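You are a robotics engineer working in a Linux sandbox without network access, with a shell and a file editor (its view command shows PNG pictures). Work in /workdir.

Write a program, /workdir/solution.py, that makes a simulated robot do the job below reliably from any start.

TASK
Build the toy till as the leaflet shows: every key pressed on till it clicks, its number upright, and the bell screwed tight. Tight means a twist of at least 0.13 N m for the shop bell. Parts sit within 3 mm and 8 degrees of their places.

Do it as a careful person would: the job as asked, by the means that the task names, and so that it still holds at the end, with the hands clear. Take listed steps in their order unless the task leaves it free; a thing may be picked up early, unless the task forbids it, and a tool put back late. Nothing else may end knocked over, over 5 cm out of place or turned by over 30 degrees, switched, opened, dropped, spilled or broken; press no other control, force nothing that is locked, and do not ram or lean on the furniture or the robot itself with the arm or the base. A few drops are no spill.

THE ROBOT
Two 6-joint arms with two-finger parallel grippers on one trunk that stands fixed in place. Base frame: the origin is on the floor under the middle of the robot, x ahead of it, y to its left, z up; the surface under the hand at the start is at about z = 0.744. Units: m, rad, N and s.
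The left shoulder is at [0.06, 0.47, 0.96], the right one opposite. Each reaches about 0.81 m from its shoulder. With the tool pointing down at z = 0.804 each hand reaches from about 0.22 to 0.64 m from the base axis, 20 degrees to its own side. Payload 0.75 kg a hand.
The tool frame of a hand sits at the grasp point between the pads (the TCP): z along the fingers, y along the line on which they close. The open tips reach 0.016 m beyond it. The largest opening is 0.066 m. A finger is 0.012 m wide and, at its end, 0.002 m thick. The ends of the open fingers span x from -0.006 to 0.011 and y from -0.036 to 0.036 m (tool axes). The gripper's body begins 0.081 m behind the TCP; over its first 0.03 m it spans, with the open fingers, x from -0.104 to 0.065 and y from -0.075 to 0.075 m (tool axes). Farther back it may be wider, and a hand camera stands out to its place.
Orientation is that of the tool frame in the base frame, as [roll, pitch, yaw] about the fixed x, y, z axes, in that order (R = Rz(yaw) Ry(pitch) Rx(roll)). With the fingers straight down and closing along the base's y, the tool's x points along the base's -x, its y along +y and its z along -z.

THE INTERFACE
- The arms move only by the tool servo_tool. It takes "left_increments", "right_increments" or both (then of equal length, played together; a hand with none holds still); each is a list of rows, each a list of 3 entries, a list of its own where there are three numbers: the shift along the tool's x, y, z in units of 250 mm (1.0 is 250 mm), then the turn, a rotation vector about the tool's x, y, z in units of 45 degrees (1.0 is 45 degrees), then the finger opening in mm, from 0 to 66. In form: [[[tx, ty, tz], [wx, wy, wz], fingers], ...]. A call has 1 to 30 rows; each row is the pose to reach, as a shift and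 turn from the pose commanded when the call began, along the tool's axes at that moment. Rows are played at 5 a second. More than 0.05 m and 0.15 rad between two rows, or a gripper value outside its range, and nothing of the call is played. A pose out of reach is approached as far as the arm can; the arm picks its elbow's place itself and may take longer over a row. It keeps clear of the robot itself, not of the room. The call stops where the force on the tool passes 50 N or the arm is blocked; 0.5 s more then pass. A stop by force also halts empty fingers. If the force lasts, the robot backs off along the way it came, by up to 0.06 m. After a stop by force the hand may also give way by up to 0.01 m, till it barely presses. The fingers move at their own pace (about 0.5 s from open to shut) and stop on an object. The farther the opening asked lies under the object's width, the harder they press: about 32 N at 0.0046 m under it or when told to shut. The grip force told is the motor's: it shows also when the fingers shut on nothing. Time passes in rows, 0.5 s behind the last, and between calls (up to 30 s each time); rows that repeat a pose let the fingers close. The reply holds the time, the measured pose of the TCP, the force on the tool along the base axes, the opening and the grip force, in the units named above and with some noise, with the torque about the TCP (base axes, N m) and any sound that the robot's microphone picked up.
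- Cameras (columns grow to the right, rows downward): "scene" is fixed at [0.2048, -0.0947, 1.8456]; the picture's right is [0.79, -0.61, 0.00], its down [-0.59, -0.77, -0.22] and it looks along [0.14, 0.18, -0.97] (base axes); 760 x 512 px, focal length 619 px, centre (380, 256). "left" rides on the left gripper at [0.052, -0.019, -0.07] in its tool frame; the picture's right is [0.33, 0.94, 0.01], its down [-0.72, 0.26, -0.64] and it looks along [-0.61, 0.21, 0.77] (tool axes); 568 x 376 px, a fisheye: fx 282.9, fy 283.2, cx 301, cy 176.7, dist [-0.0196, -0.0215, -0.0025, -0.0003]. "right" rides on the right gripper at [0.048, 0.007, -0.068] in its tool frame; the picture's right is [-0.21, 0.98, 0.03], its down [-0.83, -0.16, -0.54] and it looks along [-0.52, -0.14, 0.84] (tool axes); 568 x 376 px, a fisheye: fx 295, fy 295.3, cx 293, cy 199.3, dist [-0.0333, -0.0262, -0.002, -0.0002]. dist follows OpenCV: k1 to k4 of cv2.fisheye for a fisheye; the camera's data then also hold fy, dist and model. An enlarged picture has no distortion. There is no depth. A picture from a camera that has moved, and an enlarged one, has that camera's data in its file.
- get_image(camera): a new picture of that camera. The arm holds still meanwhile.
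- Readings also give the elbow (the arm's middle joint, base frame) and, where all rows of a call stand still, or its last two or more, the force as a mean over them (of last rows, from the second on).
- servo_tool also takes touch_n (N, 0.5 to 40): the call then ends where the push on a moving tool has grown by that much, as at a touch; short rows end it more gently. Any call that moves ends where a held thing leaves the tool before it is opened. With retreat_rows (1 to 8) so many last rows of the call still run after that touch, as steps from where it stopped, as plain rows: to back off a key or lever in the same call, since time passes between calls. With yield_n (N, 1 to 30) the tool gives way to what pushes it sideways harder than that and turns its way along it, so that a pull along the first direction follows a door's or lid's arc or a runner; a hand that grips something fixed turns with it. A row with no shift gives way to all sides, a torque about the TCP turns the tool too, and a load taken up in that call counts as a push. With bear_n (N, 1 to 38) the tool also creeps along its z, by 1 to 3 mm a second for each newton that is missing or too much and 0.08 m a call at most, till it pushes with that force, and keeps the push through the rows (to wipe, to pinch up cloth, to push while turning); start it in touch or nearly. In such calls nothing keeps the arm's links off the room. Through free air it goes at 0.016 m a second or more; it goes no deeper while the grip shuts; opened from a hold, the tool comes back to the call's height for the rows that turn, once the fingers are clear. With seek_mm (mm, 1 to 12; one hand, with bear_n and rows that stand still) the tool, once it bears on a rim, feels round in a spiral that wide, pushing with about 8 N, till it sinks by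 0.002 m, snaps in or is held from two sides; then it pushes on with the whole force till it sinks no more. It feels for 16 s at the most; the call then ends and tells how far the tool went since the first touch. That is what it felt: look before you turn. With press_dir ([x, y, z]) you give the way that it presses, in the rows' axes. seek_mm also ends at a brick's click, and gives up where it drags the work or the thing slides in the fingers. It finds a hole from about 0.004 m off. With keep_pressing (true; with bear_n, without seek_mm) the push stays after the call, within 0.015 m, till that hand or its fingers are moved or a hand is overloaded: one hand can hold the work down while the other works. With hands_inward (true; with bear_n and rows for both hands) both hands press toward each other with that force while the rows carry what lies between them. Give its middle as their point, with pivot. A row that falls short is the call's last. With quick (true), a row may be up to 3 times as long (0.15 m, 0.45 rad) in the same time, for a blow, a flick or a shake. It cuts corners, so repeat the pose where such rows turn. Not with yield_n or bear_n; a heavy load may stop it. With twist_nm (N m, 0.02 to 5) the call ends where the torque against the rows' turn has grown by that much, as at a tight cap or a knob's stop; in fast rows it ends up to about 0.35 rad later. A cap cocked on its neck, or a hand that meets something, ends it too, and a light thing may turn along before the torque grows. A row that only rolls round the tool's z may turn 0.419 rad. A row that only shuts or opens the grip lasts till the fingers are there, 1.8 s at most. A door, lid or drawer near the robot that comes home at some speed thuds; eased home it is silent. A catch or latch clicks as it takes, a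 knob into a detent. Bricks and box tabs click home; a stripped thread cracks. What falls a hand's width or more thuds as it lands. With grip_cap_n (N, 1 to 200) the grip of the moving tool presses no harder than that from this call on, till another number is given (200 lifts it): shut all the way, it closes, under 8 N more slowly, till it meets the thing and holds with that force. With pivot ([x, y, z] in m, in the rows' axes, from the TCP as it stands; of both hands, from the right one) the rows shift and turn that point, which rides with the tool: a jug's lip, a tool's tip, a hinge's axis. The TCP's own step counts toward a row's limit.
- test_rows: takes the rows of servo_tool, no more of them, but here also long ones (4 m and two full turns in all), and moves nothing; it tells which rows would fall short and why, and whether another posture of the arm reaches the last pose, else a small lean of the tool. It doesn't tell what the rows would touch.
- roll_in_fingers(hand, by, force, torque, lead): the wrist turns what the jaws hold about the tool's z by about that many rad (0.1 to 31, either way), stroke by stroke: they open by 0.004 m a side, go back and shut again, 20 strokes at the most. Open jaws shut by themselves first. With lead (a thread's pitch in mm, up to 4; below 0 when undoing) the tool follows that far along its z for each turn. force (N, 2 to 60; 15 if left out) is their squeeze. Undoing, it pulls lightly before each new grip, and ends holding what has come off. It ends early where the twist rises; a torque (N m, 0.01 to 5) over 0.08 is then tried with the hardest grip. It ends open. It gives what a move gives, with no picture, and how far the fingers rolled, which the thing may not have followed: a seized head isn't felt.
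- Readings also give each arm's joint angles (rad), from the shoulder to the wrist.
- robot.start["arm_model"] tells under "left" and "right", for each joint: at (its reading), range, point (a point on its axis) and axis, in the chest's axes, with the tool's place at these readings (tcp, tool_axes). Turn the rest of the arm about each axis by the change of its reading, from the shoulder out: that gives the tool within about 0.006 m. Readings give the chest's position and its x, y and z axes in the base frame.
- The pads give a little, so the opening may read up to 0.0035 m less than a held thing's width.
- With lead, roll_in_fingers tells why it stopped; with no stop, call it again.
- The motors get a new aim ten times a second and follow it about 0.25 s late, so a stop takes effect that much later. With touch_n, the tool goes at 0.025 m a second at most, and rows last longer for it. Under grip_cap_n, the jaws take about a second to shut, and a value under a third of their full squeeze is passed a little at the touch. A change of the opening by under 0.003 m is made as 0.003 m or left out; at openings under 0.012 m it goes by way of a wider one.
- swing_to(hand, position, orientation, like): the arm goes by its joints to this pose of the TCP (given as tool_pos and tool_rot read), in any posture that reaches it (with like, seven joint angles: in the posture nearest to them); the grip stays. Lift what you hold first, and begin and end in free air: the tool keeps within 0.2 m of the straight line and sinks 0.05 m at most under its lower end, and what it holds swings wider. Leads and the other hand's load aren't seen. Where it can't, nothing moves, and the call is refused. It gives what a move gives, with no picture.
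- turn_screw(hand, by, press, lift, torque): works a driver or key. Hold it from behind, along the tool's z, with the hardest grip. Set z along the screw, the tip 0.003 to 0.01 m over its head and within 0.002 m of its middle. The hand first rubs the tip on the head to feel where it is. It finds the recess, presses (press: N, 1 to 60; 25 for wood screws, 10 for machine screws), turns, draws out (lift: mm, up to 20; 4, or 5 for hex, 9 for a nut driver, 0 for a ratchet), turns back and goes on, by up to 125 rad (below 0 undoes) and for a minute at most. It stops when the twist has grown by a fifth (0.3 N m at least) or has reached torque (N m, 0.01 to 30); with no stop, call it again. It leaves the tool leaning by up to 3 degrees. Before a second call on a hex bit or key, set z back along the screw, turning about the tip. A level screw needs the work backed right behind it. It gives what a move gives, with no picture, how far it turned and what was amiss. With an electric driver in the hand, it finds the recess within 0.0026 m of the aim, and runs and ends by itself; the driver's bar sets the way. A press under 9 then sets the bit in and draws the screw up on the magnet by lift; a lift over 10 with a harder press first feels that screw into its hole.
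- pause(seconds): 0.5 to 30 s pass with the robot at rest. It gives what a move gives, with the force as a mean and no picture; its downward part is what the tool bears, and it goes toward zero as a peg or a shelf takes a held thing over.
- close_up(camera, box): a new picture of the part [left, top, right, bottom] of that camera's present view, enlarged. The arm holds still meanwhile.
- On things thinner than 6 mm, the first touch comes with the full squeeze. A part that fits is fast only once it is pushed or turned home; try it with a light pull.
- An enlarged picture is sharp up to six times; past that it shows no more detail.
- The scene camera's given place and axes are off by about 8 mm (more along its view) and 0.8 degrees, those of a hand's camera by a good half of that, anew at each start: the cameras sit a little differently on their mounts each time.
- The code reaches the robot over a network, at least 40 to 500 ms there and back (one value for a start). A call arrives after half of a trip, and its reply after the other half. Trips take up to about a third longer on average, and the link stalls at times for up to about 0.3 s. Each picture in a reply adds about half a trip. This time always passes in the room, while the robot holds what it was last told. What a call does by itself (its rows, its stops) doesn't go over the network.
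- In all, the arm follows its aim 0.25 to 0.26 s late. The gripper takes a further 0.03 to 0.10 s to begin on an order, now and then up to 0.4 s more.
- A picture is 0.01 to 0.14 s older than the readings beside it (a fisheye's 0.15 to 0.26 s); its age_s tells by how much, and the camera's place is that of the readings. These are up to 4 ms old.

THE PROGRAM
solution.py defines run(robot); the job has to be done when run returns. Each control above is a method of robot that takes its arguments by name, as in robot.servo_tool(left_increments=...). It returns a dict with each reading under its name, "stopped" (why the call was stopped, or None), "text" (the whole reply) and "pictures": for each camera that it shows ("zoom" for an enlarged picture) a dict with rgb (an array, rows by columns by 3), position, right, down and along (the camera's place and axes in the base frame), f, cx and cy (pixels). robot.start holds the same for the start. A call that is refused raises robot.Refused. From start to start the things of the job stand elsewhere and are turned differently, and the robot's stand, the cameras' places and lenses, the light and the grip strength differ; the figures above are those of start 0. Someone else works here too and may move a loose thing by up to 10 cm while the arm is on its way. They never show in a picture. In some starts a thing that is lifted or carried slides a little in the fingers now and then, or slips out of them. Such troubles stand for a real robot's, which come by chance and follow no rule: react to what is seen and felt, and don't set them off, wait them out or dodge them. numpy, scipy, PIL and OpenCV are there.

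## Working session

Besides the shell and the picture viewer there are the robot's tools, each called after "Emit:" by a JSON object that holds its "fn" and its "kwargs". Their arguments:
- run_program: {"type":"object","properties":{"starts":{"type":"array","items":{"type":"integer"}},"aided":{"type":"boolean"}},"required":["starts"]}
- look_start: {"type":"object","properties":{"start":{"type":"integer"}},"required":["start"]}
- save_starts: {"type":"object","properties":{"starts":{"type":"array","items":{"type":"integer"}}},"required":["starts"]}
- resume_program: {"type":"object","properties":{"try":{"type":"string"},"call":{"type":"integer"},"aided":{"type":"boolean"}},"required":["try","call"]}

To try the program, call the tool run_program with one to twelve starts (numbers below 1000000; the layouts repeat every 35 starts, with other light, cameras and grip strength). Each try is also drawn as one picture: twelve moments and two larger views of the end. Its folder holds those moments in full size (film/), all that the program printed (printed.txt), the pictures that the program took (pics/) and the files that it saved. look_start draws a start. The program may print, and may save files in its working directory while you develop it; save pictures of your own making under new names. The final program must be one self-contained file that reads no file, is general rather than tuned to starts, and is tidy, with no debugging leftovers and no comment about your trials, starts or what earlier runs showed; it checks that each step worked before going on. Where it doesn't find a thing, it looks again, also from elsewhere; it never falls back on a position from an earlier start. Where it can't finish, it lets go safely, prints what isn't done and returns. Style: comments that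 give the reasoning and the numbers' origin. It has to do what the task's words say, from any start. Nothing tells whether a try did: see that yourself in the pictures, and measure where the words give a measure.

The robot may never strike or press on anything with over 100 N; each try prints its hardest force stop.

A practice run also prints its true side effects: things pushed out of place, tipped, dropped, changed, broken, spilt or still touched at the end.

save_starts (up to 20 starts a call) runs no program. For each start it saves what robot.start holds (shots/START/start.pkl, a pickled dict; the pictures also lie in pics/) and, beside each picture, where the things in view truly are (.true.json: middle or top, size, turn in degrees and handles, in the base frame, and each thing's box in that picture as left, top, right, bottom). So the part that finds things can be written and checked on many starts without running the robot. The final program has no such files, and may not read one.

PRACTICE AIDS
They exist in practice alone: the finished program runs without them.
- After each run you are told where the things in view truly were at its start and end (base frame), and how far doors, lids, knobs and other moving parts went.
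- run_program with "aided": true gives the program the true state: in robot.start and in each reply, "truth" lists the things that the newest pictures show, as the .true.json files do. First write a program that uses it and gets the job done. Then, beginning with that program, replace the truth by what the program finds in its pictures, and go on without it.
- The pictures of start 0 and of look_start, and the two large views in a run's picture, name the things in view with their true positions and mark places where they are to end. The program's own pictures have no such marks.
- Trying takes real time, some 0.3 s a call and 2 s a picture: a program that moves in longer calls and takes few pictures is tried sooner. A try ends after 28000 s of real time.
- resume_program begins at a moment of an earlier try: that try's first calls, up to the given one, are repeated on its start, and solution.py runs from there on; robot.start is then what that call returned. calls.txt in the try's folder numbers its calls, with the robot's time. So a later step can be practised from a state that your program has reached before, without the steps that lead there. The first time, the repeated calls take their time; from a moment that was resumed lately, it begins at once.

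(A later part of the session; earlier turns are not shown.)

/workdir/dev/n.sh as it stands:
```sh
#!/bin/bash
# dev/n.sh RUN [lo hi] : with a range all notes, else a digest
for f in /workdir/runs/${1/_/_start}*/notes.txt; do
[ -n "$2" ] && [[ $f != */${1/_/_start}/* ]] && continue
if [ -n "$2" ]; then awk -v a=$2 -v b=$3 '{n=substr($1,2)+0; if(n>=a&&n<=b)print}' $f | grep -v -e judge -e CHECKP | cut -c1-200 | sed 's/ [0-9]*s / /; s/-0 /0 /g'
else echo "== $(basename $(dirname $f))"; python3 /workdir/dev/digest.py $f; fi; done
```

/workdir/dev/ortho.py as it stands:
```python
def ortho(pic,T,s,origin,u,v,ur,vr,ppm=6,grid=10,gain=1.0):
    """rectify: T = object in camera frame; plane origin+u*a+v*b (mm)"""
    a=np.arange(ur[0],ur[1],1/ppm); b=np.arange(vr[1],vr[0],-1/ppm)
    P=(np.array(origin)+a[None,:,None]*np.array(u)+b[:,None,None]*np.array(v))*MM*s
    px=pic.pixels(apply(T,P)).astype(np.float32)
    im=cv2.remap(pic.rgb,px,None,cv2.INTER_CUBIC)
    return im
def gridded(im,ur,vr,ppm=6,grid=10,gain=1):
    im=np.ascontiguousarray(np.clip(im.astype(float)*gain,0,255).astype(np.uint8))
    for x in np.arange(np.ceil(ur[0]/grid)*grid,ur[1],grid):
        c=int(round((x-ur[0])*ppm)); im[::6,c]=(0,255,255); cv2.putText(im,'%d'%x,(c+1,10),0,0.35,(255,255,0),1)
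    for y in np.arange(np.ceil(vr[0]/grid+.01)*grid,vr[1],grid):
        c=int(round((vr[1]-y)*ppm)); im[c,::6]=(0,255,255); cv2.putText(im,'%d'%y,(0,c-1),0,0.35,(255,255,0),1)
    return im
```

```bash
cd /workdir && cat src/i_hand.py
```

```text
# ---------------------------------------------------------------- taking and setting down

HOVER = 0.05                                         # over a grasp; the post's top is 36 mm over the fingertips
CARRY = 0.045                                        # a part is carried this high, which clears all others but the post
WEIGHTS = {"till": 5.0, "drawer": 1.5}               # N, by the arm's sag under them; the other parts weigh next to nothing


class Handler(Planner):
    """Takes parts up and sets them down, looking before and after."""

    def see_again(self, arm, part):
        """Looks whether a part still lies as it did, within a few mm, and notes how it lies now."""
        was, rack = part.pose, self.parts["rack"]
        if part.on is rack:
            pic = arm.look(apply(rack.pose, rack.points * [1.2, 1.8, 3]))
            others = self.hiding(pic, [rack] + [coin for coin in self.pieces if coin.on is rack])
            T, share = settle_lying(pic, rack, rack.pose, others, 8 * MM)
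            if share > 0.6:
                self.put(rack, T)
            score, T = next(((s, P) for coin, s, P in coins_in_rack(pic, self.parts, T, others) if coin is part), (0, None))
        else:
            pic = arm.look_at(apply(was, part.middle), part.radius + 0.02)
            others = self.hiding(pic, [part])
            # Where a side is as bright as the table, the outline may settle beside the part; then nearer guesses are tried.
            score, T = -1, None
            for x, y, reach in np.array([(0, 0, 8), (0, 0, 1), (2, 0, 1), (-2, 0, 1), (0, 2, 1), (0, -2, 1)]) * MM:
                if score < SURE:
                    fit = settle_lying(pic, part, shifted(was, [x, y, 0]), others, reach, self.astray(part))
                    score, T = max((score, T), judge(pic, part, *fit, others, True), key=lambda verdict: verdict[0])
        note("see_again", part.name, score, T if T is None else step_to(was, T) * 1e3)
        if score == 0:
            self.find(part, was[:3, 3])
            track = np.vstack([apply(P, 1.2 * part.points) for P in (was, part.pose)])      # it may have shoved others on its way
            for other in self.pieces:
                if other is not part and other.on is None and other.pose is not None and overlap(track, apply(other.pose, other.points)):
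                    self.find(other, other.pose[:3, 3])
            return False
        part.pose, part.score = T, max(score, part.score)
        return np.all(np.abs(step_to(was, T)) < [6 * MM] * 3 + [0.15] * 3)

    def check_on(self, part):
        arm = self.nearest_arm(part.pose[:3, 3])
        if self.view_from(arm, part.pose[:3, 3], 0.24):
            self.see_again(arm, part)

    def see_till(self, arm, reach=8 * MM):
        """Measures the till from where the hand is."""
        till = self.till
        pic = arm.look(apply(till.pose, TILL[0].points * self.scale * 1.15))
        others = self.hiding(pic, [till, *self.seated]) + self.in_hand(arm)
        solids, level = self.built(pic), levelled(till.pose, till.pose[2, 3])
        T, share = settle(pic, solids, level, others, reach)
        if share < 0.75:
            T, share = max((T, share), settle(pic, solids, level, others, 0.025), key=lambda f: f[1])
        note("see_till", share, step_to(till.pose, T) * 1e3)
        if share < (0.5 if norm((T - level)[:3, 3]) < 3 * MM else 0.6):
            raise Trouble("the till is not seen where it was")
        self.put(till, T)

    @staticmethod
    def in_hand(arm):
        return [(arm.part.solids, inv(arm.chain.mount) @ arm.held)] if arm.part else []

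    def see_held(self, arm):
        """Measures how the part sits in the fingers, and tells whether it was seen there.

        It is taken to slide, and to swivel only if nothing else fits: given that freedom, an outline settles on a bevel's inner edges.
        It can't lean toward a flat pad. One view tells that lean only to a degree, which would be enough to jam the drawer.
        """
        part, mount = arm.part, arm.chain.mount
        if not arm.holding:
            raise Trouble(f"the {part} has slipped out of the fingers")
        if part.name == "bell":                      # it mirrors the fingers, and shows no outline between them
            return False
        pic = arm.look(apply(arm.tool @ arm.held, part.middle + (part.points - part.middle) * (1 + 0.012 / part.radius)))
        ray = unit((apply(arm.held, part.middle) - mount[:3, 3]) * [1, 0, 1])
        others = pic.fingers + [(self.till.solids, inv(pic.pose) @ self.till.pose)] * (part.name == "drawer")

        def fitted(reach, depth, swivel=0, solids=part.solids):
            held = pose(FINGERTIP / 2 + depth * ray, Ry(swivel * DEG)) @ pose(-FINGERTIP / 2) @ arm.held
            prior = belief([4 * MM, 0.2 * MM, 2 * MM, 0.0003, 0.1 if swivel else 0.003, 0.005], held)
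            rough = fit_shape(pic, solids, inv(mount) @ held, prior, reach, others, reach / 14)
            fit = fit_shape(pic, solids, rough.T, prior, MM, others, 0.2 * MM)
            return Fit(fit.T, fit.share / (0.8 if part.name == "drawer" else 1))         # a fifth of its rims don't stand out, yellow on yellow

        best = fitted(4 * MM, 0)
        # Where a key's side mirrors the ground, its groove passes for its lower edge and it seems too far off. Its cap alone then fits.
        if best.share < 0.9 and part.name in STEMS:
            cap = Solid(part.colour, np.maximum(part.points / MM, [-np.inf, -np.inf, GROOVE * part.scale]))
            rival = fitted(4 * MM, 0, solids=[cap])
            best = rival if rival.share > best.share + 0.05 and rival.T[2, 3] < best.T[2, 3] + MM else best
        if best.share < 0.85:                        # it may have slid farther; that has to fit clearly better
            rival = max(fitted(3 * MM, -3 * MM), fitted(3 * MM, 3 * MM), fitted(9 * MM, 0), key=lambda f: f.share)
            best = rival if rival.share > max(best.share + 0.12, 0.8) else best
        if best.share < 0.7:
            rival = max((fitted(6 * MM, 0, swivel) for swivel in (-25, -10, 10, 25)), key=lambda f: f.share)
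            best = rival if rival.share > 0.92 else best
        note("see_held", part.name, best.share, arm.gap * 1e3, best.share and step_to(np.eye(4), mount @ best.T @ inv(arm.held)) * 1e3)
        if best.share > np.interp(norm((mount @ best.T - arm.held)[:3, 3]), [2 * MM, 12 * MM], [0.55, 0.85]):     # a long slide needs good proof
            arm.held = mount @ best.T
        return best.share > 0.7

    @staticmethod
    def steer(arm, T, within, way=Z, tries=3):
        """Trims the tool till the fingertips are near where T has them, and tells how near; along way, a third counts.

        Each order lands about 1 mm off at random, so this is a matter of trying again.
        """
        for k in range(tries + 1):
            miss = apply(T, FINGERTIP) - apply(arm.tool, FINGERTIP)
            off = norm(miss - 2 / 3 * (miss @ way) * way)
            if off < within or k == tries:
                note("steer", k, miss * 1e3)
                return off
            arm.trim(T)

    def take(self, arm, part, width, tool, squarely=True):
        """From the hover over a part: down, with the fingers as wide as its neighbours allow, and grip.

        The pads give up to 3.5 mm. A wider gap than the part means that it is askew, which will do on the way to a stopover.
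        """
        ways = width + 2 * LEEWAY * np.array([2.4, 2, 1.5, 1])
        free = self.crowding(arm, np.array([tool] * 3), ways[:3] + 4 * MM, self.obstacles(part)[:1]) == 0
        arm.grip(ways[np.argmax([*free, True])])
        part.tried.append(tool)
        arm.check(arm.line(raised(tool, 0.5 * MM), 0.08))
        if self.steer(arm, tool, 2 * MM, tool[:3, 1]) > 6 * MM:
            raise Trouble(f"the fingers don't get down beside the {part}")
        arm.check(arm.grip(0, 2))
        note("grip", part.name, arm.gap * 1e3, width * 1e3, arm.reply[arm.hand + "_grip_force"])
        if not -min(4.5 * MM, 0.7 * width) < arm.gap - width < (2.5 if squarely else 6) * MM:
            raise Trouble(f"the fingers shut to {arm.gap / MM:.1f} mm on the {part}")
        part.tried.pop()
        grasps = (part.twins[:, None] @ part.grasps).reshape(-1, 4, 4)
        found = inv(part.pose) @ arm.tool
        grasp = grasps[np.argmin(np.sum((grasps - found) ** 2 * [1, 1, 1, 1e3], (1, 2)))]
        arm.part, arm.held = part, inv(nudge(grasp, step_to(grasp, found) * [1, 0, 1, 0, 1, 0]))
        arm.span, arm.origin, arm.load = arm.gap, part.pose, WEIGHTS.get(part.name, 0.0)
        part.pose = part.on = None

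    def let_go(self, arm, T, leeway=LEEWAY):
        """Opens the fingers a little, with the part at rest at pose T, and draws the hand up.

        A light part can cling to a pad. Shutting the fingers over it tells; then it is pressed down and let go again.
        """
        part, tool, arm.load = arm.part, arm.tool, 0.0
        for rider in self.seated if part is self.till else ():
            rider.pose = T @ rider.place
        for _ in range(3):
            arm.grip(arm.span + 2 * leeway + MM, 2)
            part.pose, arm.part = T, None
            arm.rise(HOVER, 0.1)
            arm.grip(0)
            if arm.gap < 2 * MM:
                return arm.check(arm.grip(OPEN))
            part.pose, arm.part = None, part
            arm.check(arm.line(raised(tool, -2 * MM), 0.04, learn=False))
        part.on = None
        raise Trouble(f"the {part} clings to the fingers")

    def tool_for(self, arm, T, seating=False):
        """The tool's pose that has the held part at pose T, or at a twin of it."""
        cost, tools = self.holds(arm, arm.part, T[None], self.obstacles(arm.part, 10.0), seating,
                                 (inv(arm.held)[None], np.array([arm.gap])))
        if np.isinf(cost[0, 0]):
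            raise Trouble(f"the {arm.part} has turned in the fingers")
        return tools[0, 0]

    def set_down(self, arm, T):
        """Lays the held part at pose T, unless the camera sees or the hand feels that something has been put there."""
        part = arm.part
        self.travel(arm, raised(self.tool_for(arm, T), CARRY))
        self.see_held(arm)
        ground = np.vstack([np.r_[T[:2, 3], self.table] + circle(share * (part.radius + 0.012), 0) for share in (0.3, 0.7, 1)])
        view = Overview(arm.look_at(ground.mean(0), part.radius + 0.06), self.table)
        coloured = (view.tints != GREY) & ~view.covered(self.hiding(view.pic, ()) + self.in_hand(arm), 4)
        note("set_down", view.shows(coloured, ground).mean())
        if T is arm.origin or view.shows(coloured, ground).mean() < 0.08:
            arm.load = 0.0                           # the table is to bear it
            arm.line(self.tool_for(arm, T), 0.05, learn=False)
            note("down", (arm.tool @ arm.held - T)[:3, 3] * 1e3)
            if T is arm.origin or (arm.tool @ arm.held - T)[2, 3] < 7 * MM:
                return self.let_go(arm, T)
        self.floor = stamp(np.uint8(self.floor), ground, 0) > 0
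        raise Trouble(f"something lies where the {part} was to be set down")

    def put_aside(self, arm):
        """Lays the held part on free table: back where it lay; else upright if the hand can; else as it hangs in the fingers."""
        part, grasp = arm.part, (inv(arm.held)[None], np.array([arm.gap]))
        obstacles = self.obstacles(part, 10.0)
        vacant = self.heights()[cells_of(apply(arm.origin, edge_points(part.solids[:1])))].max() < self.table + 5 * MM
        for R in [None] * bool(vacant and part.name not in SLOTS) + [part.rests[0][0][:3, :3], (arm.tool @ arm.held)[:3, :3]]:
            poses = arm.origin[None] if R is None else self.lying(part, R)
            cost = self.holds(arm, part, poses, obstacles, grasps=grasp)[0][:, 0] if len(poses) else [np.inf]
            if np.min(cost) < 10:
                return self.set_down(arm, arm.origin if R is None else poses[np.argmin(cost)])
        self.set_down(arm, arm.origin)

    def fetch(self, part, park=False):
        """Gets the part into a hand that can seat it; or, to park it, onto free table.

        A part that has not moved, yet doesn't show from two sides close by, is taken as it was measured from farther off.
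        """
        unseen = 0
        for _ in range(8):
            arm, width, tool, stopover = self.plan(part, park)
            was, arm.opening = part.pose, OPEN
            self.travel(arm, raised(tool, HOVER))
            if unseen > 1 or self.see_again(arm, part):
                self.take(arm, part, width, part.pose @ inv(was) @ tool, stopover is None)
                arm.rise(CARRY)
                self.see_held(arm)
                if stopover is not None:
                    self.set_down(arm, stopover)
                if stopover is None or park:
                    return arm
                unseen = 0
            elif norm((part.pose - was)[:3, 3]) < 6 * MM:
                part.tried.append(tool)
                unseen += 1
        raise Trouble(f"the {part} could not be taken")

    def in_the_way(self, part):
        """Whether a part lies on the till's site; or on its way there, unless it can't be moved and the till must go over it."""
        points = apply(part.pose, part.points)
        return overlap(self.footprint(self.site, 0.01, part), points) or overlap(self.swept(), points) and self.movable(part)

    def clear_site(self):
        """Parks what lies on the till's site or close behind it; then makes sure that nothing near it has been moved onto it meanwhile."""
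        def behind(part):
            return self.shielded(part, self.site[None])[0] and self.movable(part)

        for again in range(3):
            for part in sorted(self.loose, key=lambda p: -p.pose[1, 3]):
                if self.in_the_way(part) or not again and behind(part):
                    self.fetch(part, park=True)
            for part in sorted(self.loose, key=lambda p: p.pose[1, 3]):
                if overlap(self.footprint(self.site, 0.1), apply(part.pose, part.points)):
                    self.check_on(part)
            if not any(map(self.in_the_way, self.loose)):
                return
        raise Trouble("the till's site can't be cleared")

    def routes_to(self, site):
        """The till's poses on the way to a site, straight or bowed to a side. It turns late, when it is clear of its neighbours."""
        start = self.till.pose
        shift, angle = (site - start)[:3, 3], yaw_of(site @ inv(start))
        for bow in (0, 0.02, -0.02, 0.04, -0.04, 0.06, -0.06):
            yield np.array([pose(start[:3, 3] + s * shift + bow * np.sin(np.pi * s) * Y, Rz(s * s * angle) @ start[:3, :3])
                            for s in np.linspace(0, 1, 13)])

    def carries(self, arm, route, obstacles):
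        """For each grasp, the costs of carrying the till from the start of a route to each of its poses, and from each to its end."""
        till = self.till
        tips = till.grasps[:, :3, 3] + till.grasps[:, :3, :3] @ FINGERTIP
        cost, tools = self.holds(arm, till, route, obstacles)
        cost += 30 * norm(tips[:, :2] * (1 - np.abs(till.grasps[:, :2, 1])))             # off its middle, it would swivel between the pads
        # A stretched arm barely lifts the till. Leaning the tool brings the wrist, 0.2 m behind it, nearer the shoulder.
        cost += (np.maximum(norm(tools[..., :2, 3] - 0.2 * tools[..., :2, 2] - arm.chain.shoulder[:2]) - 0.48, 0) / 0.04) ** 2
        for part in self.seated:                     # a stem that bears its key is no longer free
            cost[:, norm(tips[:, :2] - part.place[:2, 3]) < 0.012] = np.inf
        some = np.isfinite(cost).any(0)
        own = [(cv2.dilate(self.heights(self.loose), disc(2 * MM)), np.inf)]              # a leaning hand may meet the till itself
        cost[:, some] += self.crowding(arm, till.pose @ till.grasps[some], till.widths[some] + 4 * LEEWAY, own)
        angles = arm.chain.ik_many((route[:, None] @ till.grasps).reshape(-1, 4, 4))[0].reshape(*cost.shape, 6)
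        breaks = np.cumsum(np.isinf(cost) | (np.abs(np.diff(angles, axis=0, prepend=angles[:1])).max(2) > 0.7), 0)
        return np.where(breaks == 0, cost[0] + cost, np.inf), np.where(breaks == breaks[-1], cost + cost[-1], np.inf)

    def till_move(self, sites, prices):
        """Settles on one of these sites and on the route there, on which the till may be set down once for a fresh grasp.

        Gives the first leg: the arm, its grasp's number, and the till's poses.
        """
        till, obstacles, arms, least = self.till, self.obstacles(self.till), list(self.arms.values()), np.inf
        fixed = np.maximum(self.heights([till, *self.seated, *filter(self.movable, self.loose)]), self.clutter) > self.table + MM
        no_room = fixed | ~self.floor
        ground = np.vstack([share * edge_points(till.solids[:1]) for share in np.linspace(0.2, 1.1, 7)])
        for site, price in zip(sites, prices):
            if price >= least:
                break
            route = min(self.routes_to(site), key=lambda poses: sum(fixed[cells_of(apply(T, ground))].sum() for T in poses[2:]))
            there, onward = np.stack([self.carries(arm, route, obstacles) for arm in arms], 1)
            stops = [np.inf if no_room[cells_of(apply(T, ground))].any() else 2 * REGRASP for T in route[1:-1]]
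            totals = price + there + np.r_[np.inf, stops + onward.min((0, 2))[1:-1], 0][:, None]
            if totals.min() < least:
                a, stop, k = np.unravel_index(totals.argmin(), totals.shape)
                least, self.site, self.route = totals.min(), site, route
        if np.isinf(least):                          # another site is chosen; but once building has begun, it goes on where the till stands
            self.site, self.route = till.pose if self.seated else None, [till.pose]
            raise Trouble("no hand can carry the till")
        note("till_move", least, arms[a].hand, till.grasps[k], self.site, stop)
        return arms[a], k, self.route[:stop + 1]

    def carry_till(self, arm, k, route):
        """Carries the till along a route by a key's stem."""
        till = self.till
        grasp, arm.opening = till.grasps[k], OPEN
        self.travel(arm, raised(till.pose @ grasp, HOVER))
        self.see_till(arm)
        # It is carried low, in case it slips, and lifted higher only if it has to pass over something.
        passed = np.any([stamp(np.zeros(GRID, np.uint8), apply(T, 1.03 * till.points), 1) for T in route[1:]], 0)
        lift = np.clip(np.maximum(self.heights([till, *self.seated]), self.clutter)[passed].max() - self.table + 0.025, 0.035, 0.085)
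        way = [arm.near(raised(T @ grasp, min(lift, 0.03 + 0.015 * n))) for n, T in enumerate(route)]
        self.take(arm, till, till.widths[k], till.pose @ grasp)
        # So loaded, the joints' friction alone can read as enough force for a stop; then the way is taken up again.
        for _ in range(4):
            if not arm.follow([way[:1], way], 0.05) or not arm.holding:
                break
            way = way[np.argmin(norm(way - arm.angles)):]
        arm.load = 0.0
        if not arm.holding or norm((arm.tool - route[-1] @ grasp)[:2, 3]) > 0.03:
            raise Trouble("the till could not be carried to its site")
        arm.check(arm.line(route[-1] @ grasp, 0.04, learn=False))
        self.let_go(arm, route[-1])
        self.see_till(arm, 0.02)

    @property
    def strayed(self):
        """How far the till is off its site, as a share of what the choice of the site allows for."""
        step = step_to(self.site, self.till.pose)
        return max(norm(step[:2]) / STRAY, abs(step[5]) / STRAY_TURN)

    def bring_till(self):
        """Clears a site that both hands reach, and brings the till there."""
        if self.site is None:
            self.till_move(*self.sites())
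        for _ in range(3):
            leg = self.till_move([self.site], [0])
            self.clear_site()
            checkpoint(self, "parked")
            self.carry_till(*leg)
            if self.strayed < 0.7:
                self.route = [self.till.pose]
                return
        raise Trouble("the till has not come to its site")

    def recover(self):
        """After a trouble: empties the hands, draws them up, and finds out anew where the things near them are."""
        spot = self.arms[self.busy].tool[:3, 3]
        for arm in sorted(self.arms.values(), key=lambda a: a.hand != self.busy):
            if arm.part is self.till:
                T, arm.load = levelled(arm.tool @ arm.held, self.table), 0.0
                if arm.holding:
                    arm.follow([[arm.near(T @ inv(arm.held))]], 0.04, False)
                self.let_go(arm, T)
            elif arm.holding:
                arm.part.tried.append(arm.tool)
                self.withdraw(arm)
                self.see_held(arm)
                self.put_aside(arm)
            elif arm.hand == self.busy:
                arm.part, arm.load = None, 0.0
                arm.grip(max(arm.opening, arm.gap + LEEWAY))
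                arm.rise(HOVER * (arm.tool[2, 3] < self.table + 0.2))
        self.find_till_again()
        for part in self.pieces:
            if part.pose is None or part.on is None and part.score < LIKELY:
                self.find(part, spot)
            elif part.on is None and norm((part.pose[:3, 3] - spot)[:2]) < part.radius + 0.13:
                self.check_on(part)

    def withdraw(self, arm):
        """Draws the held part out of its seat, if it is in it."""
        x, y, z = (inv(self.seat_of(arm.part)) @ arm.tool @ arm.held)[:3, 3]
        if arm.part.name == "drawer" and abs(x) < 0.02 and y > -0.07 and z < 0.01:
            arm.check(arm.line(shifted(arm.tool, (-0.075 - y) * self.till.pose[:3, 1]), 0.04, learn=False))
        arm.rise(0.03)
```

```bash
cd /workdir && dev/n.sh 071_535 0 300 | grep -i -E "bell" | cut -c1-220 | head -40; cat dev/show.py; cat dev/common.py
```

```text
#77 identify [0.67 0.55 0.76] 0.04 bell 0
#88 identify [0.53 0.25 0.76] 0.02 bell 0
#89 identify [0.64 0.27 0.76] 0.02 bell 0
#90 identify [0.58 0.32 0.76] 0.02 bell 0
#98 identify [0.31 0.27 0.76] 0.04 bell 0
#99 identify [0.51 0.1 0.76] 0.03 bell 0
#124 identify [0.41 0.11 0.76] 0.03 bell 0
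#128 identify [0.63 -0.1 0.76] 0.06 bell 0
#129 identify [0.42 -0.14 0.76] 0.03 bell 0
#133 identify [0.65 -0.11 0.76] 0.06 bell 0.43
#134 identify [0.5 0.09 0.76] 0.03 bell 0
#135 identify [0.53 -0.03 0.76] 0.03 bell 0
#136 identify [0.53 0.24 0.76] 0.02 bell 0
#156 identify [0.54 -0.36 0.76] 0.04 bell 0
#157 identify [0.26 -0.62 0.76] 0.02 bell 0
#167 identify [0.56 -0.36 0.76] 0.04 bell 0
#173 identify [0.59 -0.23 0.76] 0.06 bell 0
#174 identify [0.64 -0.13 0.76] 0.04 bell 0.43
#182 identify [0.4 -0.22 0.76] 0.05 bell 0
#183 identify [0.31 -0.19 0.76] 0.04 bell 0
#184 identify [0.56 -0.26 0.76] 0.05 bell 0
#185 identify [0.57 -0.39 0.76] 0.03 bell 0
#186 identify [0.59 -0.34 0.76] 0.03 bell 0
#187 identify [0.66 -0.15 0.76] 0.03 bell 0
#188 identify [0.45 -0.12 0.76] 0.02 bell 0
#194 identify [0.34 0.11 0.76] 0.06 bell 0
#197 identify [0.65 -0.12 0.76] 0.07 bell 0.44
#198 identify [0.4 -0.21 0.76] 0.05 bell 0
#199 identify [0.45 -0.1 0.76] 0.04 bell 0
#200 identify [0.55 -0.25 0.76] 0.03 bell 0
#201 identify [0.27 -0.06 0.76] 0.03 bell 0
#204 identify [0.65 -0.12 0.76] 0.07 bell 0
#205 identify [0.55 -0.26 0.76] 0.04 bell 0
#206 identify [0.59 -0.23 0.76] 0.02 bell 0
#211 identify [0.65 -0.12 0.76] 0.07 bell 0
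#212 identify [0.59 -0.23 0.76] 0.06 bell 0
#213 identify [0.54 -0.26 0.76] 0.02 bell 0
#214 identify [0.58 -0.29 0.76] 0.02 bell 0
#215 identify [0.49 -0.05 0.76] 0.05 bell 0
#216 identify [0.56 -0.29 0.76] 0.05 bell 0
# usage: show.py RUN cols scale n1 n2 a-b ... : looks with their last fits per shape -> /tmp/a.png
exec(open('/workdir/dev/common.py').read())
run,cols,sc=sys.argv[1],int(sys.argv[2]),float(sys.argv[3]); want=[]
run=[r.split('/')[-1] for r in sorted(glob.glob('/workdir/runs/'+run.replace('_','_start')))][0]
for a in sys.argv[4:]: want+=list(range(int(a.split('-')[0]),int(a.split('-')[-1])+1))
try: F=stream(f'/workdir/runs/{run}/fits.pkl')
except FileNotFoundError: F=[]
out=[]
for p in looks(run,min(want),max(want)):
    if p.n not in want: continue
    im=p.rgb.copy(); G={}
    for f in F:
        if f[0]==p.n and (f[1] not in G or f[2]>=G[f[1]][2]-0.1): G[f[1]]=f
    for f in G.values():
        for u,k in zip(f[4].astype(float),f[5]): cv2.circle(im,(int(round(u[0]*8)),int(round(u[1]*8))),8,(0,255,0) if k else (255,0,255),-1,cv2.LINE_AA,3)
    im=np.ascontiguousarray(im[::-1,::-1]); cv2.putText(im,'#%d '%p.n+' '.join('%.2f'%f[2] for f in G.values()),(5,25),0,0.8,(255,255,0),2); out.append(im)
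mont(out,cols,scale=sc)
import sys,time,glob; sys.path.insert(0,'/workdir/dev')
from ld import *
for f in sorted(glob.glob('/workdir/src/[a-y]_*.py'))+['/workdir/dev/ba.py']: exec(compile(open(f).read(),f,'exec'))
np.set_printoptions(precision=1,suppress=True,linewidth=200)
def fing(ch,gap): return [(FINGERS[s],inv(ch.mount)@pose([0,s*gap/2,0])) for s in(1,-1)]
def calpic(p,CH):
    h=p['cam']; c=CH[h]; q=c.ik_many(toolT(p['last'],h)[None])[0][0]
    pic=Picture(p,c.fk(q+c.offsets)@c.mount); pic.others=fing(c,p['last'][h+'_finger_gap']); return pic
exec(open('/workdir/dev/ortho.py').read())
def note(*a): pass
def stream(path):
    out=[]
    with open(path,'rb') as f:
        while True:
            try: out.append(pickle.load(f))
            except EOFError: return out
def looks(run,lo=0,hi=10**9):
    out=[]
    for d in stream(f'/workdir/runs/{run}/looks.pkl'):
        if not lo<=d['n']<=hi: continue
        rgb=cv2.imdecode(d['png'],1) if d['file'] is None else np.ascontiguousarray(cv2.imread(f"/workdir/runs/{run}/pics/{d['file']}")[...,::-1])
        p=Picture(dict(rgb=rgb,f=d['f'],cx=d['centre'][0]+.5,cy=d['centre'][1]+.5),d['pose'],[(FINGERS[s],inv(d['mount'])@pose([0,s*d['gap']/2,0])) for s in(1,-1)])
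        p.n,p.hand,p.q,p.gap,p.mount=d['n'],d['hand'],d['q'],d['gap'],d['mount']; out.append(p)
    return out
def start_of(run):
    st,d=pickle.load(open(sorted(glob.glob(f'/workdir/runs/{run}/cp/*.pkl'),key=lambda f:int(f.split('/')[-1][:-4]))[0],'rb'))
    for p in st['pictures'].values(): p['rgb']=np.zeros(p['shape'],np.uint8)
    return st,d[1]
import json
NAMES={'till body':'till','cash insert':'drawer','display post':'post','price display':'display','paper roll':'roll','gold play coin':'gold','silver play coin':'silver','brown play coin':'brown',**{f'number {w} key':str(i) for i,w in enumerate('zero one two three four five six seven eight nine'.split())}}
def truth(s,till):
    T={NAMES[t['name']]:pose([*t['centre'][:2],t['foot_top_z'][0]],Rz(t['yaw']*DEG)) for t in json.load(open(glob.glob(f'/workdir/shots/{s}/pics/*scene.true.json')[0]))['things']}
    return {k:till@inv(T['till'])@v for k,v in T.items()}
class D(dict): __getattr__=dict.get
def adjust(make,par,O,free=None,its=9,reach=.008):
    """O: [pic,guess,scale,others,prior]"""
    for it in range(its):
        sl=(1.0 if it<its/3 else 0.5 if it<its*2/3 else 0.25)*MM; F=[]
        for pic,g,s,oth,pr in O:
            f=fit_shape(pic,[x.resized(s) for x in make(D(par))],g,pr,reach,oth,sl); f.guess,f.prior=g,pr; F.append(f)
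        par,sd,r=bundle(lambda p:make(D(p)),par,free or list(par),[(o[0],f,o[2]) for o,f in zip(O,F) if f.share>.4],sig=0.7,slack=sl)
    print(round(r,2),' '.join(f'{k}={par[k]:.2f}({sd[k]:.2f})' for k in sd),np.round([f.share*100 for f in F]).astype(int))
    return par,F
_t=open('/workdir/dev/devtail.py').read(); _pk=pickle; _ST={}
exec(_t[_t.index('def _fmt'):_t.index('def note')]+_t[_t.index('def restore'):_t.index('_run=run')])
def cell_at(run,n=None,cls=None):
    class R: start={}
    fs=sorted(glob.glob(f'/workdir/runs/{run}/cp/*.pkl'),key=lambda f:int(f.split('/')[-1][:-4]))
    return restore(cls or globals().get('Builder') or globals().get('Handler') or globals().get('Planner') or Cell,R(),fs[n or 0] if not n or n<20 else f'/workdir/runs/{run}/cp/{n}.pkl')
def mapimg(c):
    im=np.zeros(GRID+(3,),np.uint8); im[c.floor]=(90,90,90); im[c.clutter>c.table+MM]=(150,100,40)
    h=c.heights(); im[h>c.table+MM]=(60,120,220)
    if getattr(c,'site',None) is not None: cv2.polylines(im,[cv2.convexHull(np.int32(np.stack(cells_of(c.footprint(c.site))[::-1],-1)))],True,(255,255,0))
    im=np.ascontiguousarray(im[::-1,::-1])
    for p in c.parts.values():
        if p.pose is not None: i,j=cells_of(p.pose[:3,3]); cv2.putText(im,p.name[:3],(int(GRID[1]-j-3),int(GRID[0]-i+3)),0,0.35,(255,255,255))
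    return im[60:430,130:770]
def rawpic(run,n):
    j=json.load(open(f'/workdir/runs/{run}/pics/{n:03d}_zoom.json')); j['rgb']=np.ascontiguousarray(cv2.imread(f'/workdir/runs/{run}/pics/{n:03d}_zoom.png')[...,::-1])
    R=np.c_[j['right'],j['down'],j['along']]; u,s,v=np.linalg.svd(R)
    return Picture(j,pose(j['position'],u@v))
```

```bash
cd /workdir && sed -n '/def examine/,$p' src/g_cell.py; sed -n '/def screw_bell/,$p' src/j_build.py
```

```text
    def examine(self, arm, spot, level, length, candidates, fallen):
        """Takes a close picture of a spot, and notes a candidate that is seen there better than it was before."""
        if candidates[0].colour == "brown" and self.clutter[cells_of(spot)] > self.table + MM:
            return                                   # a wooden stand has a coin's colour, and edges enough
        pic = arm.look_at(spot, 1.6 * max(part.radius for part in candidates) + 0.015)
        unsure = [p for p in self.parts.values() if p.score < SURE or p.on in candidates]
        others = self.hiding(pic, unsure)
        score, T, part = identify(pic, spot, length, level, candidates, others, fallen, level > self.table)
        note("identify", spot, length, part.name, score)
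        if part.name == "rack":                      # the rack counts as found when its coins are
            for coin, share, P in coins_in_rack(pic, self.parts, T, others) if score > 0.85 else ():
                if share > coin.score and coin.on is not self.till:
                    coin.pose, coin.score, coin.on, part.pose = P, share, part, T
            part.score = min(self.parts[name].score for name in SLOTS)
        elif score >= SURE or score > part.score and not any(overlap(apply(T, 0.8 * part.points), apply(P, solids[0].points))
                                                             for solids, P in self.bodies(unsure + [self.till] * int(level > self.table))):
            part.pose, part.score, part.on = T, score, None

    def look_round(self, arm, point, wanted, fallen=False):
        """Takes a wide picture, and a closer one of each patch in it that may be a wanted part."""
        view = Overview(arm.look_at(point, 0.18), self.table)
        for colour in ("yellow", "blue", "green", "wood", "brown", "grey", "chrome"):
            open_ = [part for part in wanted if part.score < SURE]
            for pixel, length in list(view.patches(colour, self.bodies(open_, view.pic.pose))):
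                candidates = [part for part in open_ if part.colour == colour and part.score < SURE
                              and (1.2 if colour == "wood" else 0.4) * part.radius < length < 2 * part.radius + 0.025]
                if candidates:
                    self.examine(arm, on_level(view.pic, pixel, self.table + 0.015), self.table, length, candidates, fallen)
        return view

    def comb(self, arm, view, part):
        """Tries the part's outline on everything unexplained on the table, and on all of its colour that has fallen on the till."""
        pic, others = view.pic, self.hiding(view.pic, [part])
        deck = apply(self.till.pose, np.mgrid[-96:97:16, -72:73:16, DECK + 4:DECK + 5].reshape(3, -1).T * MM * self.scale)
        alike = np.isin(view.tints, TINTS[part.colour]) & ~view.covered(self.hiding(pic, [part, self.till, self.parts["drawer"]]), 2)
        places = [(pixel, self.table) for pixel in view.unexplained(others)]
        places += [(pic.pixels(apply(inv(pic.pose), spot + 8 * MM * Z)), spot[2]) for spot in deck[view.shows(alike, deck + 8 * MM * Z)]]
        fits = [(*locate(pic, part, pixel, 0.015, level, part.rests, others, level > self.table), level) for pixel, level in places]
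        for T, share, level in sorted(fits, key=lambda f: -f[1])[:4]:
            if share > 0.6 and part.score < SURE:
                self.examine(arm, apply(T, part.middle), level, 2 * part.radius, [part], True)

    def find(self, part, near=None):
        """Looks for a part: from several sides about a point, or about a doubtful sighting; else all over the table."""
        part.lose()
        wanted = [part]
        if part.name in SLOTS:
            wanted.append(self.parts["rack"])
            wanted[1].score = 0.0

        def look(point, *stance):
            arm = self.nearest_arm(point)
            if part.score >= SURE or not self.view_from(arm, point, *stance):
                return False
            view = self.look_round(arm, point, wanted, True)
            if part.score < LIKELY and part.name != "drawer":            # its colour can't be missed
                self.comb(arm, view, part)
            return True

        def circle_round(point):
            for distance, spin, side, lean in ((0.34, 0, 0, -10), (0.24, 70, 20, 10), (0.24, -70, -20, 10), (0.24, 150, 0, -15)):
                look(point if part.score < LIKELY else part.pose[:3, 3], distance, spin * DEG, side * DEG, lean * DEG)

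        points = [np.array([x, y * side, self.table]) for side in (1, -1) for x, y in LOOKOUTS]
        if near is not None:
            points.sort(key=lambda point: norm(point - near))
            circle_round(np.r_[near[:2], self.table])
        for point in points:
            best = part.score
            if best < LIKELY and any(look(point, 0.3, spin) for spin in self.spins) and part.score > best:
                circle_round(part.pose[:3, 3])
        if part.score < SURE:
            self.spins = np.roll(self.spins, -1)
        note("find", part.name, part.score, part.pose)
        if part.pose is None:
            for other in self.loose if near is not None else ():         # it may have been taken for one of these
                if norm((other.pose[:3, 3] - near)[:2]) < part.radius + other.radius:
                    other.lose()
            raise Trouble(f"the {part} is not to be found")

    def survey(self):
        """Looks over the whole table for the parts, for bare table, and for what else stands there."""
        self.clutter = self.towers = np.full(GRID, self.table + 0.12, np.float32)
        views = []
        for arm in self.arms.values():
            for x, y in LOOKOUTS:
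                point = np.array([x, y * np.sign(arm.chain.shoulder[1]), self.table])
                if self.view_from(arm, point, 0.38):
                    views.append(self.look_round(arm, point, [p for p in self.parts.values() if p.name not in SLOTS]))
                    views[-1].pic.forget()
        self.find_till_again()
        self.map_table(views)
        checkpoint(self, "surveyed")
        for part in self.pieces:
            if part.score < SURE:
                self.find(part, None if part.pose is None else part.pose[:3, 3])
        self.map_table(views)

    def map_table(self, views):
        """Table is where any view shows it. Wood, card and paper stand where none does, as high as no view sees past."""
        shape = np.array(GRID) // 2
        ground = np.c_[CORNER + (np.indices(shape).reshape(2, -1).T + 0.25) * 2 * CELL, np.full(shape.prod(), self.table)]
        bare = np.any([view.shows(view.bare, ground) for view in views], 0)
        known = [view.covered(self.bodies((), view.pic.pose), 3) & ~view.hidden for view in views]
        stuff = ~bare & np.any([view.shows(view.stuff & ~mask, ground) for view, mask in zip(views, known)], 0)
        tops = np.full(stuff.sum(), 0.2)
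        for level in (0.16, 0.12, 0.09, 0.07, 0.055, 0.04, 0.03, 0.02, 0.01):
            points = ground[stuff] + [0, 0, level]
            for view, mask in zip(views, known):
                tops[view.shows(view.bare | (mask & (level > 0.05)), points)] = level
        clutter = np.zeros(len(ground), np.float32)
        clutter[stuff] = tops
        clutter = cv2.morphologyEx(clutter.reshape(shape), cv2.MORPH_OPEN, np.ones((3, 3)))
        labels = cv2.connectedComponents(np.uint8(clutter > 0))[1]
        size = np.sqrt(np.bincount(labels.ravel()))[labels] * 2 * CELL
        clutter[size < 0.042] = 0                    # smaller than any stand: glare, or a part
        towers = np.float32(0.28) * (clutter > 0.1) * (size > 0.12)       # too wide to see past; the carton on its end is that high
        self.clutter, towers = (np.float32(self.table) + grid.repeat(2, 0).repeat(2, 1) for grid in (clutter, towers))
        self.towers = cv2.dilate(towers, disc(0.012))                     # what the map and the hand may be off together
        floor = np.uint8(bare.reshape(shape).repeat(2, 0).repeat(2, 1))
        for part in self.parts.values():
            if part.pose is not None:
                stamp(floor, apply(part.pose, part.points), 1)
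        self.floor = (cv2.morphologyEx(floor, cv2.MORPH_CLOSE, disc(0.024)) > 0) & (self.clutter < self.table + MM)

    def first_sight(self, arm):
        """The till's fit from a high lookout over the middle of the table, or from beside that."""
        side = np.sign(arm.chain.shoulder[1])
        for spin, (x, y) in itertools.product((0, 50, -50), ((0.5, 0), (0.5, -0.15 * side), (0.5, 0.15 * side), (0.6, 0), (0.35, 0))):
            for lean in np.arange(15, 60, 5) * DEG:
                angles = arm.chain.ik(lookout(arm, np.array([x, y, self.table]), 0.46, lean, spin * DEG), 0.01)
                if angles is not None:
                    arm.swing(angles)
                    pic = arm.look_at(np.array([x, y, self.table]), 0.36)
                    fit = find_till(pic, self.table)
                    if fit.share > 0.7:
                        return pic.pose @ fit.T
                    break
        raise Trouble("the till is not to be seen")

    def circle_till(self, arm):
        """Looks at the till from varied postures, and at the fingers. Gives the sightings, and the best fit of the fingers."""
        till, sightings, fingers = self.first_sight(arm), [], Fit(None)
        for distance, lean, spin, side in ((0.38, 25, -120, 10), (0.25, 0, -70, -20), (0.36, 50, -25, 20), (0.25, 0, 0, 0),
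                                           (0.40, 20, 35, -25), (0.25, 10, 80, 20), (0.30, 40, 130, -10)):
            middle = apply(till, [0, 0, DECK * MM])
            views = [lookout(arm, middle, distance, (lean + more) * DEG, spin * DEG, side * DEG) for more in range(0, 45, 5)]
            angles, ok = arm.chain.ik_many(np.array(views), 0.02)
            ok &= np.array([apply(T, FINGERTIP)[2] for T in views]) > self.table + 0.125
            if not ok.any():
                continue
            arm.follow([angles[ok][:1]])
            pic = arm.look(apply(till, TILL[0].points * 1.25))
            fit = Fit(inv(pic.pose) @ till)
            for reach, slack in ((0.05, 2 * MM), (0.012, MM), (0.003, 0.25 * MM)):
                fit = fit_shape(pic, TILL, fit.T, belief([0.03] * 3 + [0.1] * 3), reach, pic.fingers, slack)
            if fit.share < 0.75:
                fit = find_till(pic, till[2, 3])
            if fit.share > 0.75:
                sightings.append((arm.hand, arm.q, fit))
                till = pic.pose @ fit.T
            if fingers.share < 0.97:
                fingers = max(self.see_fingers(arm), fingers, key=lambda f: f.share)
                arm.chain.mount = inv(fingers.T)
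        arm.follow([[REST]])
        return sightings, fingers

    def measure_up(self):
        """Calibrates both arms on the till. Its views agree to a misfit of 1 or so, unless it has been moved between them."""
        chains = {hand: arm.chain for hand, arm in self.arms.items()}
        for allowed in (1.3, 1.8, 2.5):
            for arm in self.arms.values():
                arm.chain.offsets, arm.chain.mount = np.zeros(6), arm.chain.told_mount
                arm.swing(REST)
            sightings, fingers = zip(*map(self.circle_till, self.arms.values()))
            if min(map(len, sightings)) < 4 or min(fit.share for fit in fingers) < 0.85:
                continue
            hand, q, fit = sightings[-1][-1]
            till = levelled(chains[hand].fk(q) @ chains[hand].mount @ fit.T, self.table)
            till, scale, misfit = calibrate(chains, sum(sightings, []), dict(zip(HANDS, fingers)), till)
            note("calibrated", list(map(len, sightings)), scale, misfit, till, [c.offsets * 1e3 for c in chains.values()])
            if misfit < allowed:
                self.parts, self.scale, self.table = kit(scale), scale, till[2, 3]
                self.till.pose, self.till.score = till, 1.0
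                return
        raise Trouble("the cameras could not be calibrated")

    @staticmethod
    def see_fingers(arm):
        pic = arm.look_at(apply(arm.tool, FINGERTIP / 2), 0.058)
        solids = [s.moved(pose([0, side * arm.gap / 2, 0])) for side in (1, -1) for s in FINGERS[side]]
        fits = []
        for depth in (-9 * MM, 0, 9 * MM):           # only the short tips tell the depth, so start from several
            fit = Fit(inv(nudge(arm.chain.told_mount, [0, 0, depth, 0, 0, 0])))
            for reach, slack in ((0.015, MM), (0.003, 0.4 * MM), (0.001, 0.15 * MM)):
                guess = pose(fit.T[:3, 3], arm.chain.told_mount[:3, :3].T)
                fit = fit_shape(pic, solids, guess, belief([0.01] * 3 + [0.007] * 3), reach, slack=slack)
            fits.append(fit)
        return max(fits, key=lambda f: f.share)
    def screw_bell(self, bell):
        """Screws the bell down, stroke by stroke. The twist read while it runs freely is the wrist's own friction."""
        self.measure(bell)
        costs, tools = zip(*[self.holds(arm, bell, self.seat_of(bell)[None], [], True) for arm in self.arms.values()])
        k, _, best = np.unravel_index(np.argmin(costs), np.shape(costs))
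        if np.isinf(np.min(costs)):
            raise Trouble("no hand reaches the bell")
        arm, grasp, idle = self.arms[HANDS[k]], inv(self.seat_of(bell)) @ tools[k][0, best], [0.1]

        def wound_back(height):
            upright = levelled(self.till.pose @ bell.place, (self.till.pose @ bell.place)[2, 3] + height)
            return arm.chain.fk(np.r_[arm.near(upright @ grasp)[:5], WOUND])

        arm.opening = bell.widths[0] + 0.014
        self.travel(arm, wound_back(0.03))
        for _ in range(12):                          # the thread has four turns, which take five strokes
            height = self.proud(arm, bell)
            if np.isinf(height):
                raise Trouble("the bell is not seen on its stud")
            arm.check(arm.line(wound_back(height), 0.05))
            self.steer(arm, wound_back(height), 0.8 * MM)
            arm.check(arm.grip(0, 2))
            arm.span = bell.widths[0] - 2 * MM       # the pads give that much; a smaller gap means that they are slipping off
            twist = self.stroke(arm, idle) and self.tighten(arm, np.median(idle))
            self.bear(arm, 0)
            arm.grip(bell.widths[0] + 0.014, 2)
            if twist > TIGHT + 0.015:
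                arm.rise(HOVER)
                if self.measure(bell) > HOME:
                    raise Trouble("the bell binds before it is down")
                bell.clicked = True
                return print(f"bell: tightened with {twist:.2f} N m")
            if not arm.aim_known:
                arm.rise(0.03)
                self.travel(arm, wound_back(0.03))
            arm.check(arm.follow([[np.r_[arm.angles[:5], WOUND]]]))
        raise Trouble("the bell doesn't get tight")

    def fit(self, part):
        """One step of the leaflet, from whatever state an earlier attempt has left."""
        if part.on is not self.till:
            self.place(part)
        if part.name == "bell" and not part.clicked:
            self.screw_bell(part)
        home = HOME * (2 if part.name in (*SLOTS, "roll") else 1)         # these have play, which makes them seem higher
        for force in (*PRESSES[1:], None):
            out = self.measure(part)
            # A key's click tells more than the camera. Once a part has been pushed as hard as any needs,
            # a click that wasn't heard or 1 mm of error in the measure doesn't count.
            if (part.clicked if part.name in STEMS else out < home) or not force and out < home + MM * (part.name not in STEMS):
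                part.pose = self.till.pose @ part.place if part.name in PUSH_FITS else part.pose
                return
            if force:
                self.push_home(part, force if part.name in PUSH_FITS else 3)
        raise Trouble(f"the {part} stands out of its place")

    def inspect(self, part):
        point = apply(part.pose, part.middle - Y * 0.06 * (part.name == "drawer"))
        self.view_from(self.nearest_arm(point), point, 0.22, 0, 0, 20 * DEG)
        self.fit(part)

    def persist(self, step, *arguments):
        """Does a step; after a trouble, sorts things out and tries again, unless the troubles keep coming."""
        troubles = []
        while True:
            try:
                if troubles:
                    self.recover()
                return step(*arguments)
            except self.mishaps as trouble:
                note("TROUBLE", trouble, "" if isinstance(trouble, Trouble) else _tb.format_exc())
                troubles.append(str(trouble))
                if troubles.count(troubles[-1]) == 6 or len(troubles) == 14:
                    raise
                print(trouble)

    def build(self):
        self.measure_up()
        self.persist(self.survey)
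        self.persist(self.bring_till)
        for part in self.pieces:
            checkpoint(self, "before " + part.name)
            self.persist(self.fit, part)
            part.done = True
        checkpoint(self, "built")
        for part in self.pieces:                     # what has no catch may have been knocked since it went in
            if not part.clicked:
                part.done = False
                self.persist(self.inspect, part)
                part.done = True

    def retire(self):
        """Lays down what is still held, and folds both arms away."""
        for arm in sorted(self.arms.values(), key=lambda a: a.hand != self.busy):
            try:
                if arm.part:
                    self.recover()
                if arm.hand == self.busy:
                    arm.grip(max(arm.opening, arm.gap + LEEWAY))
                    self.travel(arm, arm.chain.fk(REST))
            except self.mishaps as trouble:
                print(trouble)


def run(robot):
    builder = Builder(robot)
    try:
        builder.build()
        print("The till is built.")
    except builder.mishaps as trouble:
        print(f"Stopped: {trouble}. Not done:", ", ".join(str(part) for part in builder.pieces if not part.done) or "all of it")
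    finally:
        builder.retire()
```

```bash
cd /workdir && dev/n.sh 071_535 0 400 | grep -E "BELLPIC|find |judge bell|TROUBLE" | cut -c1-220 | tail -50
```

```text
#235 find bell 0.71 <650.7 -109.5 749.3 y-2.8 t0.0>
#238 BELLPIC
#241 BELLPIC
#244 BELLPIC
#247 BELLPIC
#250 BELLPIC
#252 BELLPIC
#255 BELLPIC
#257 BELLPIC
```

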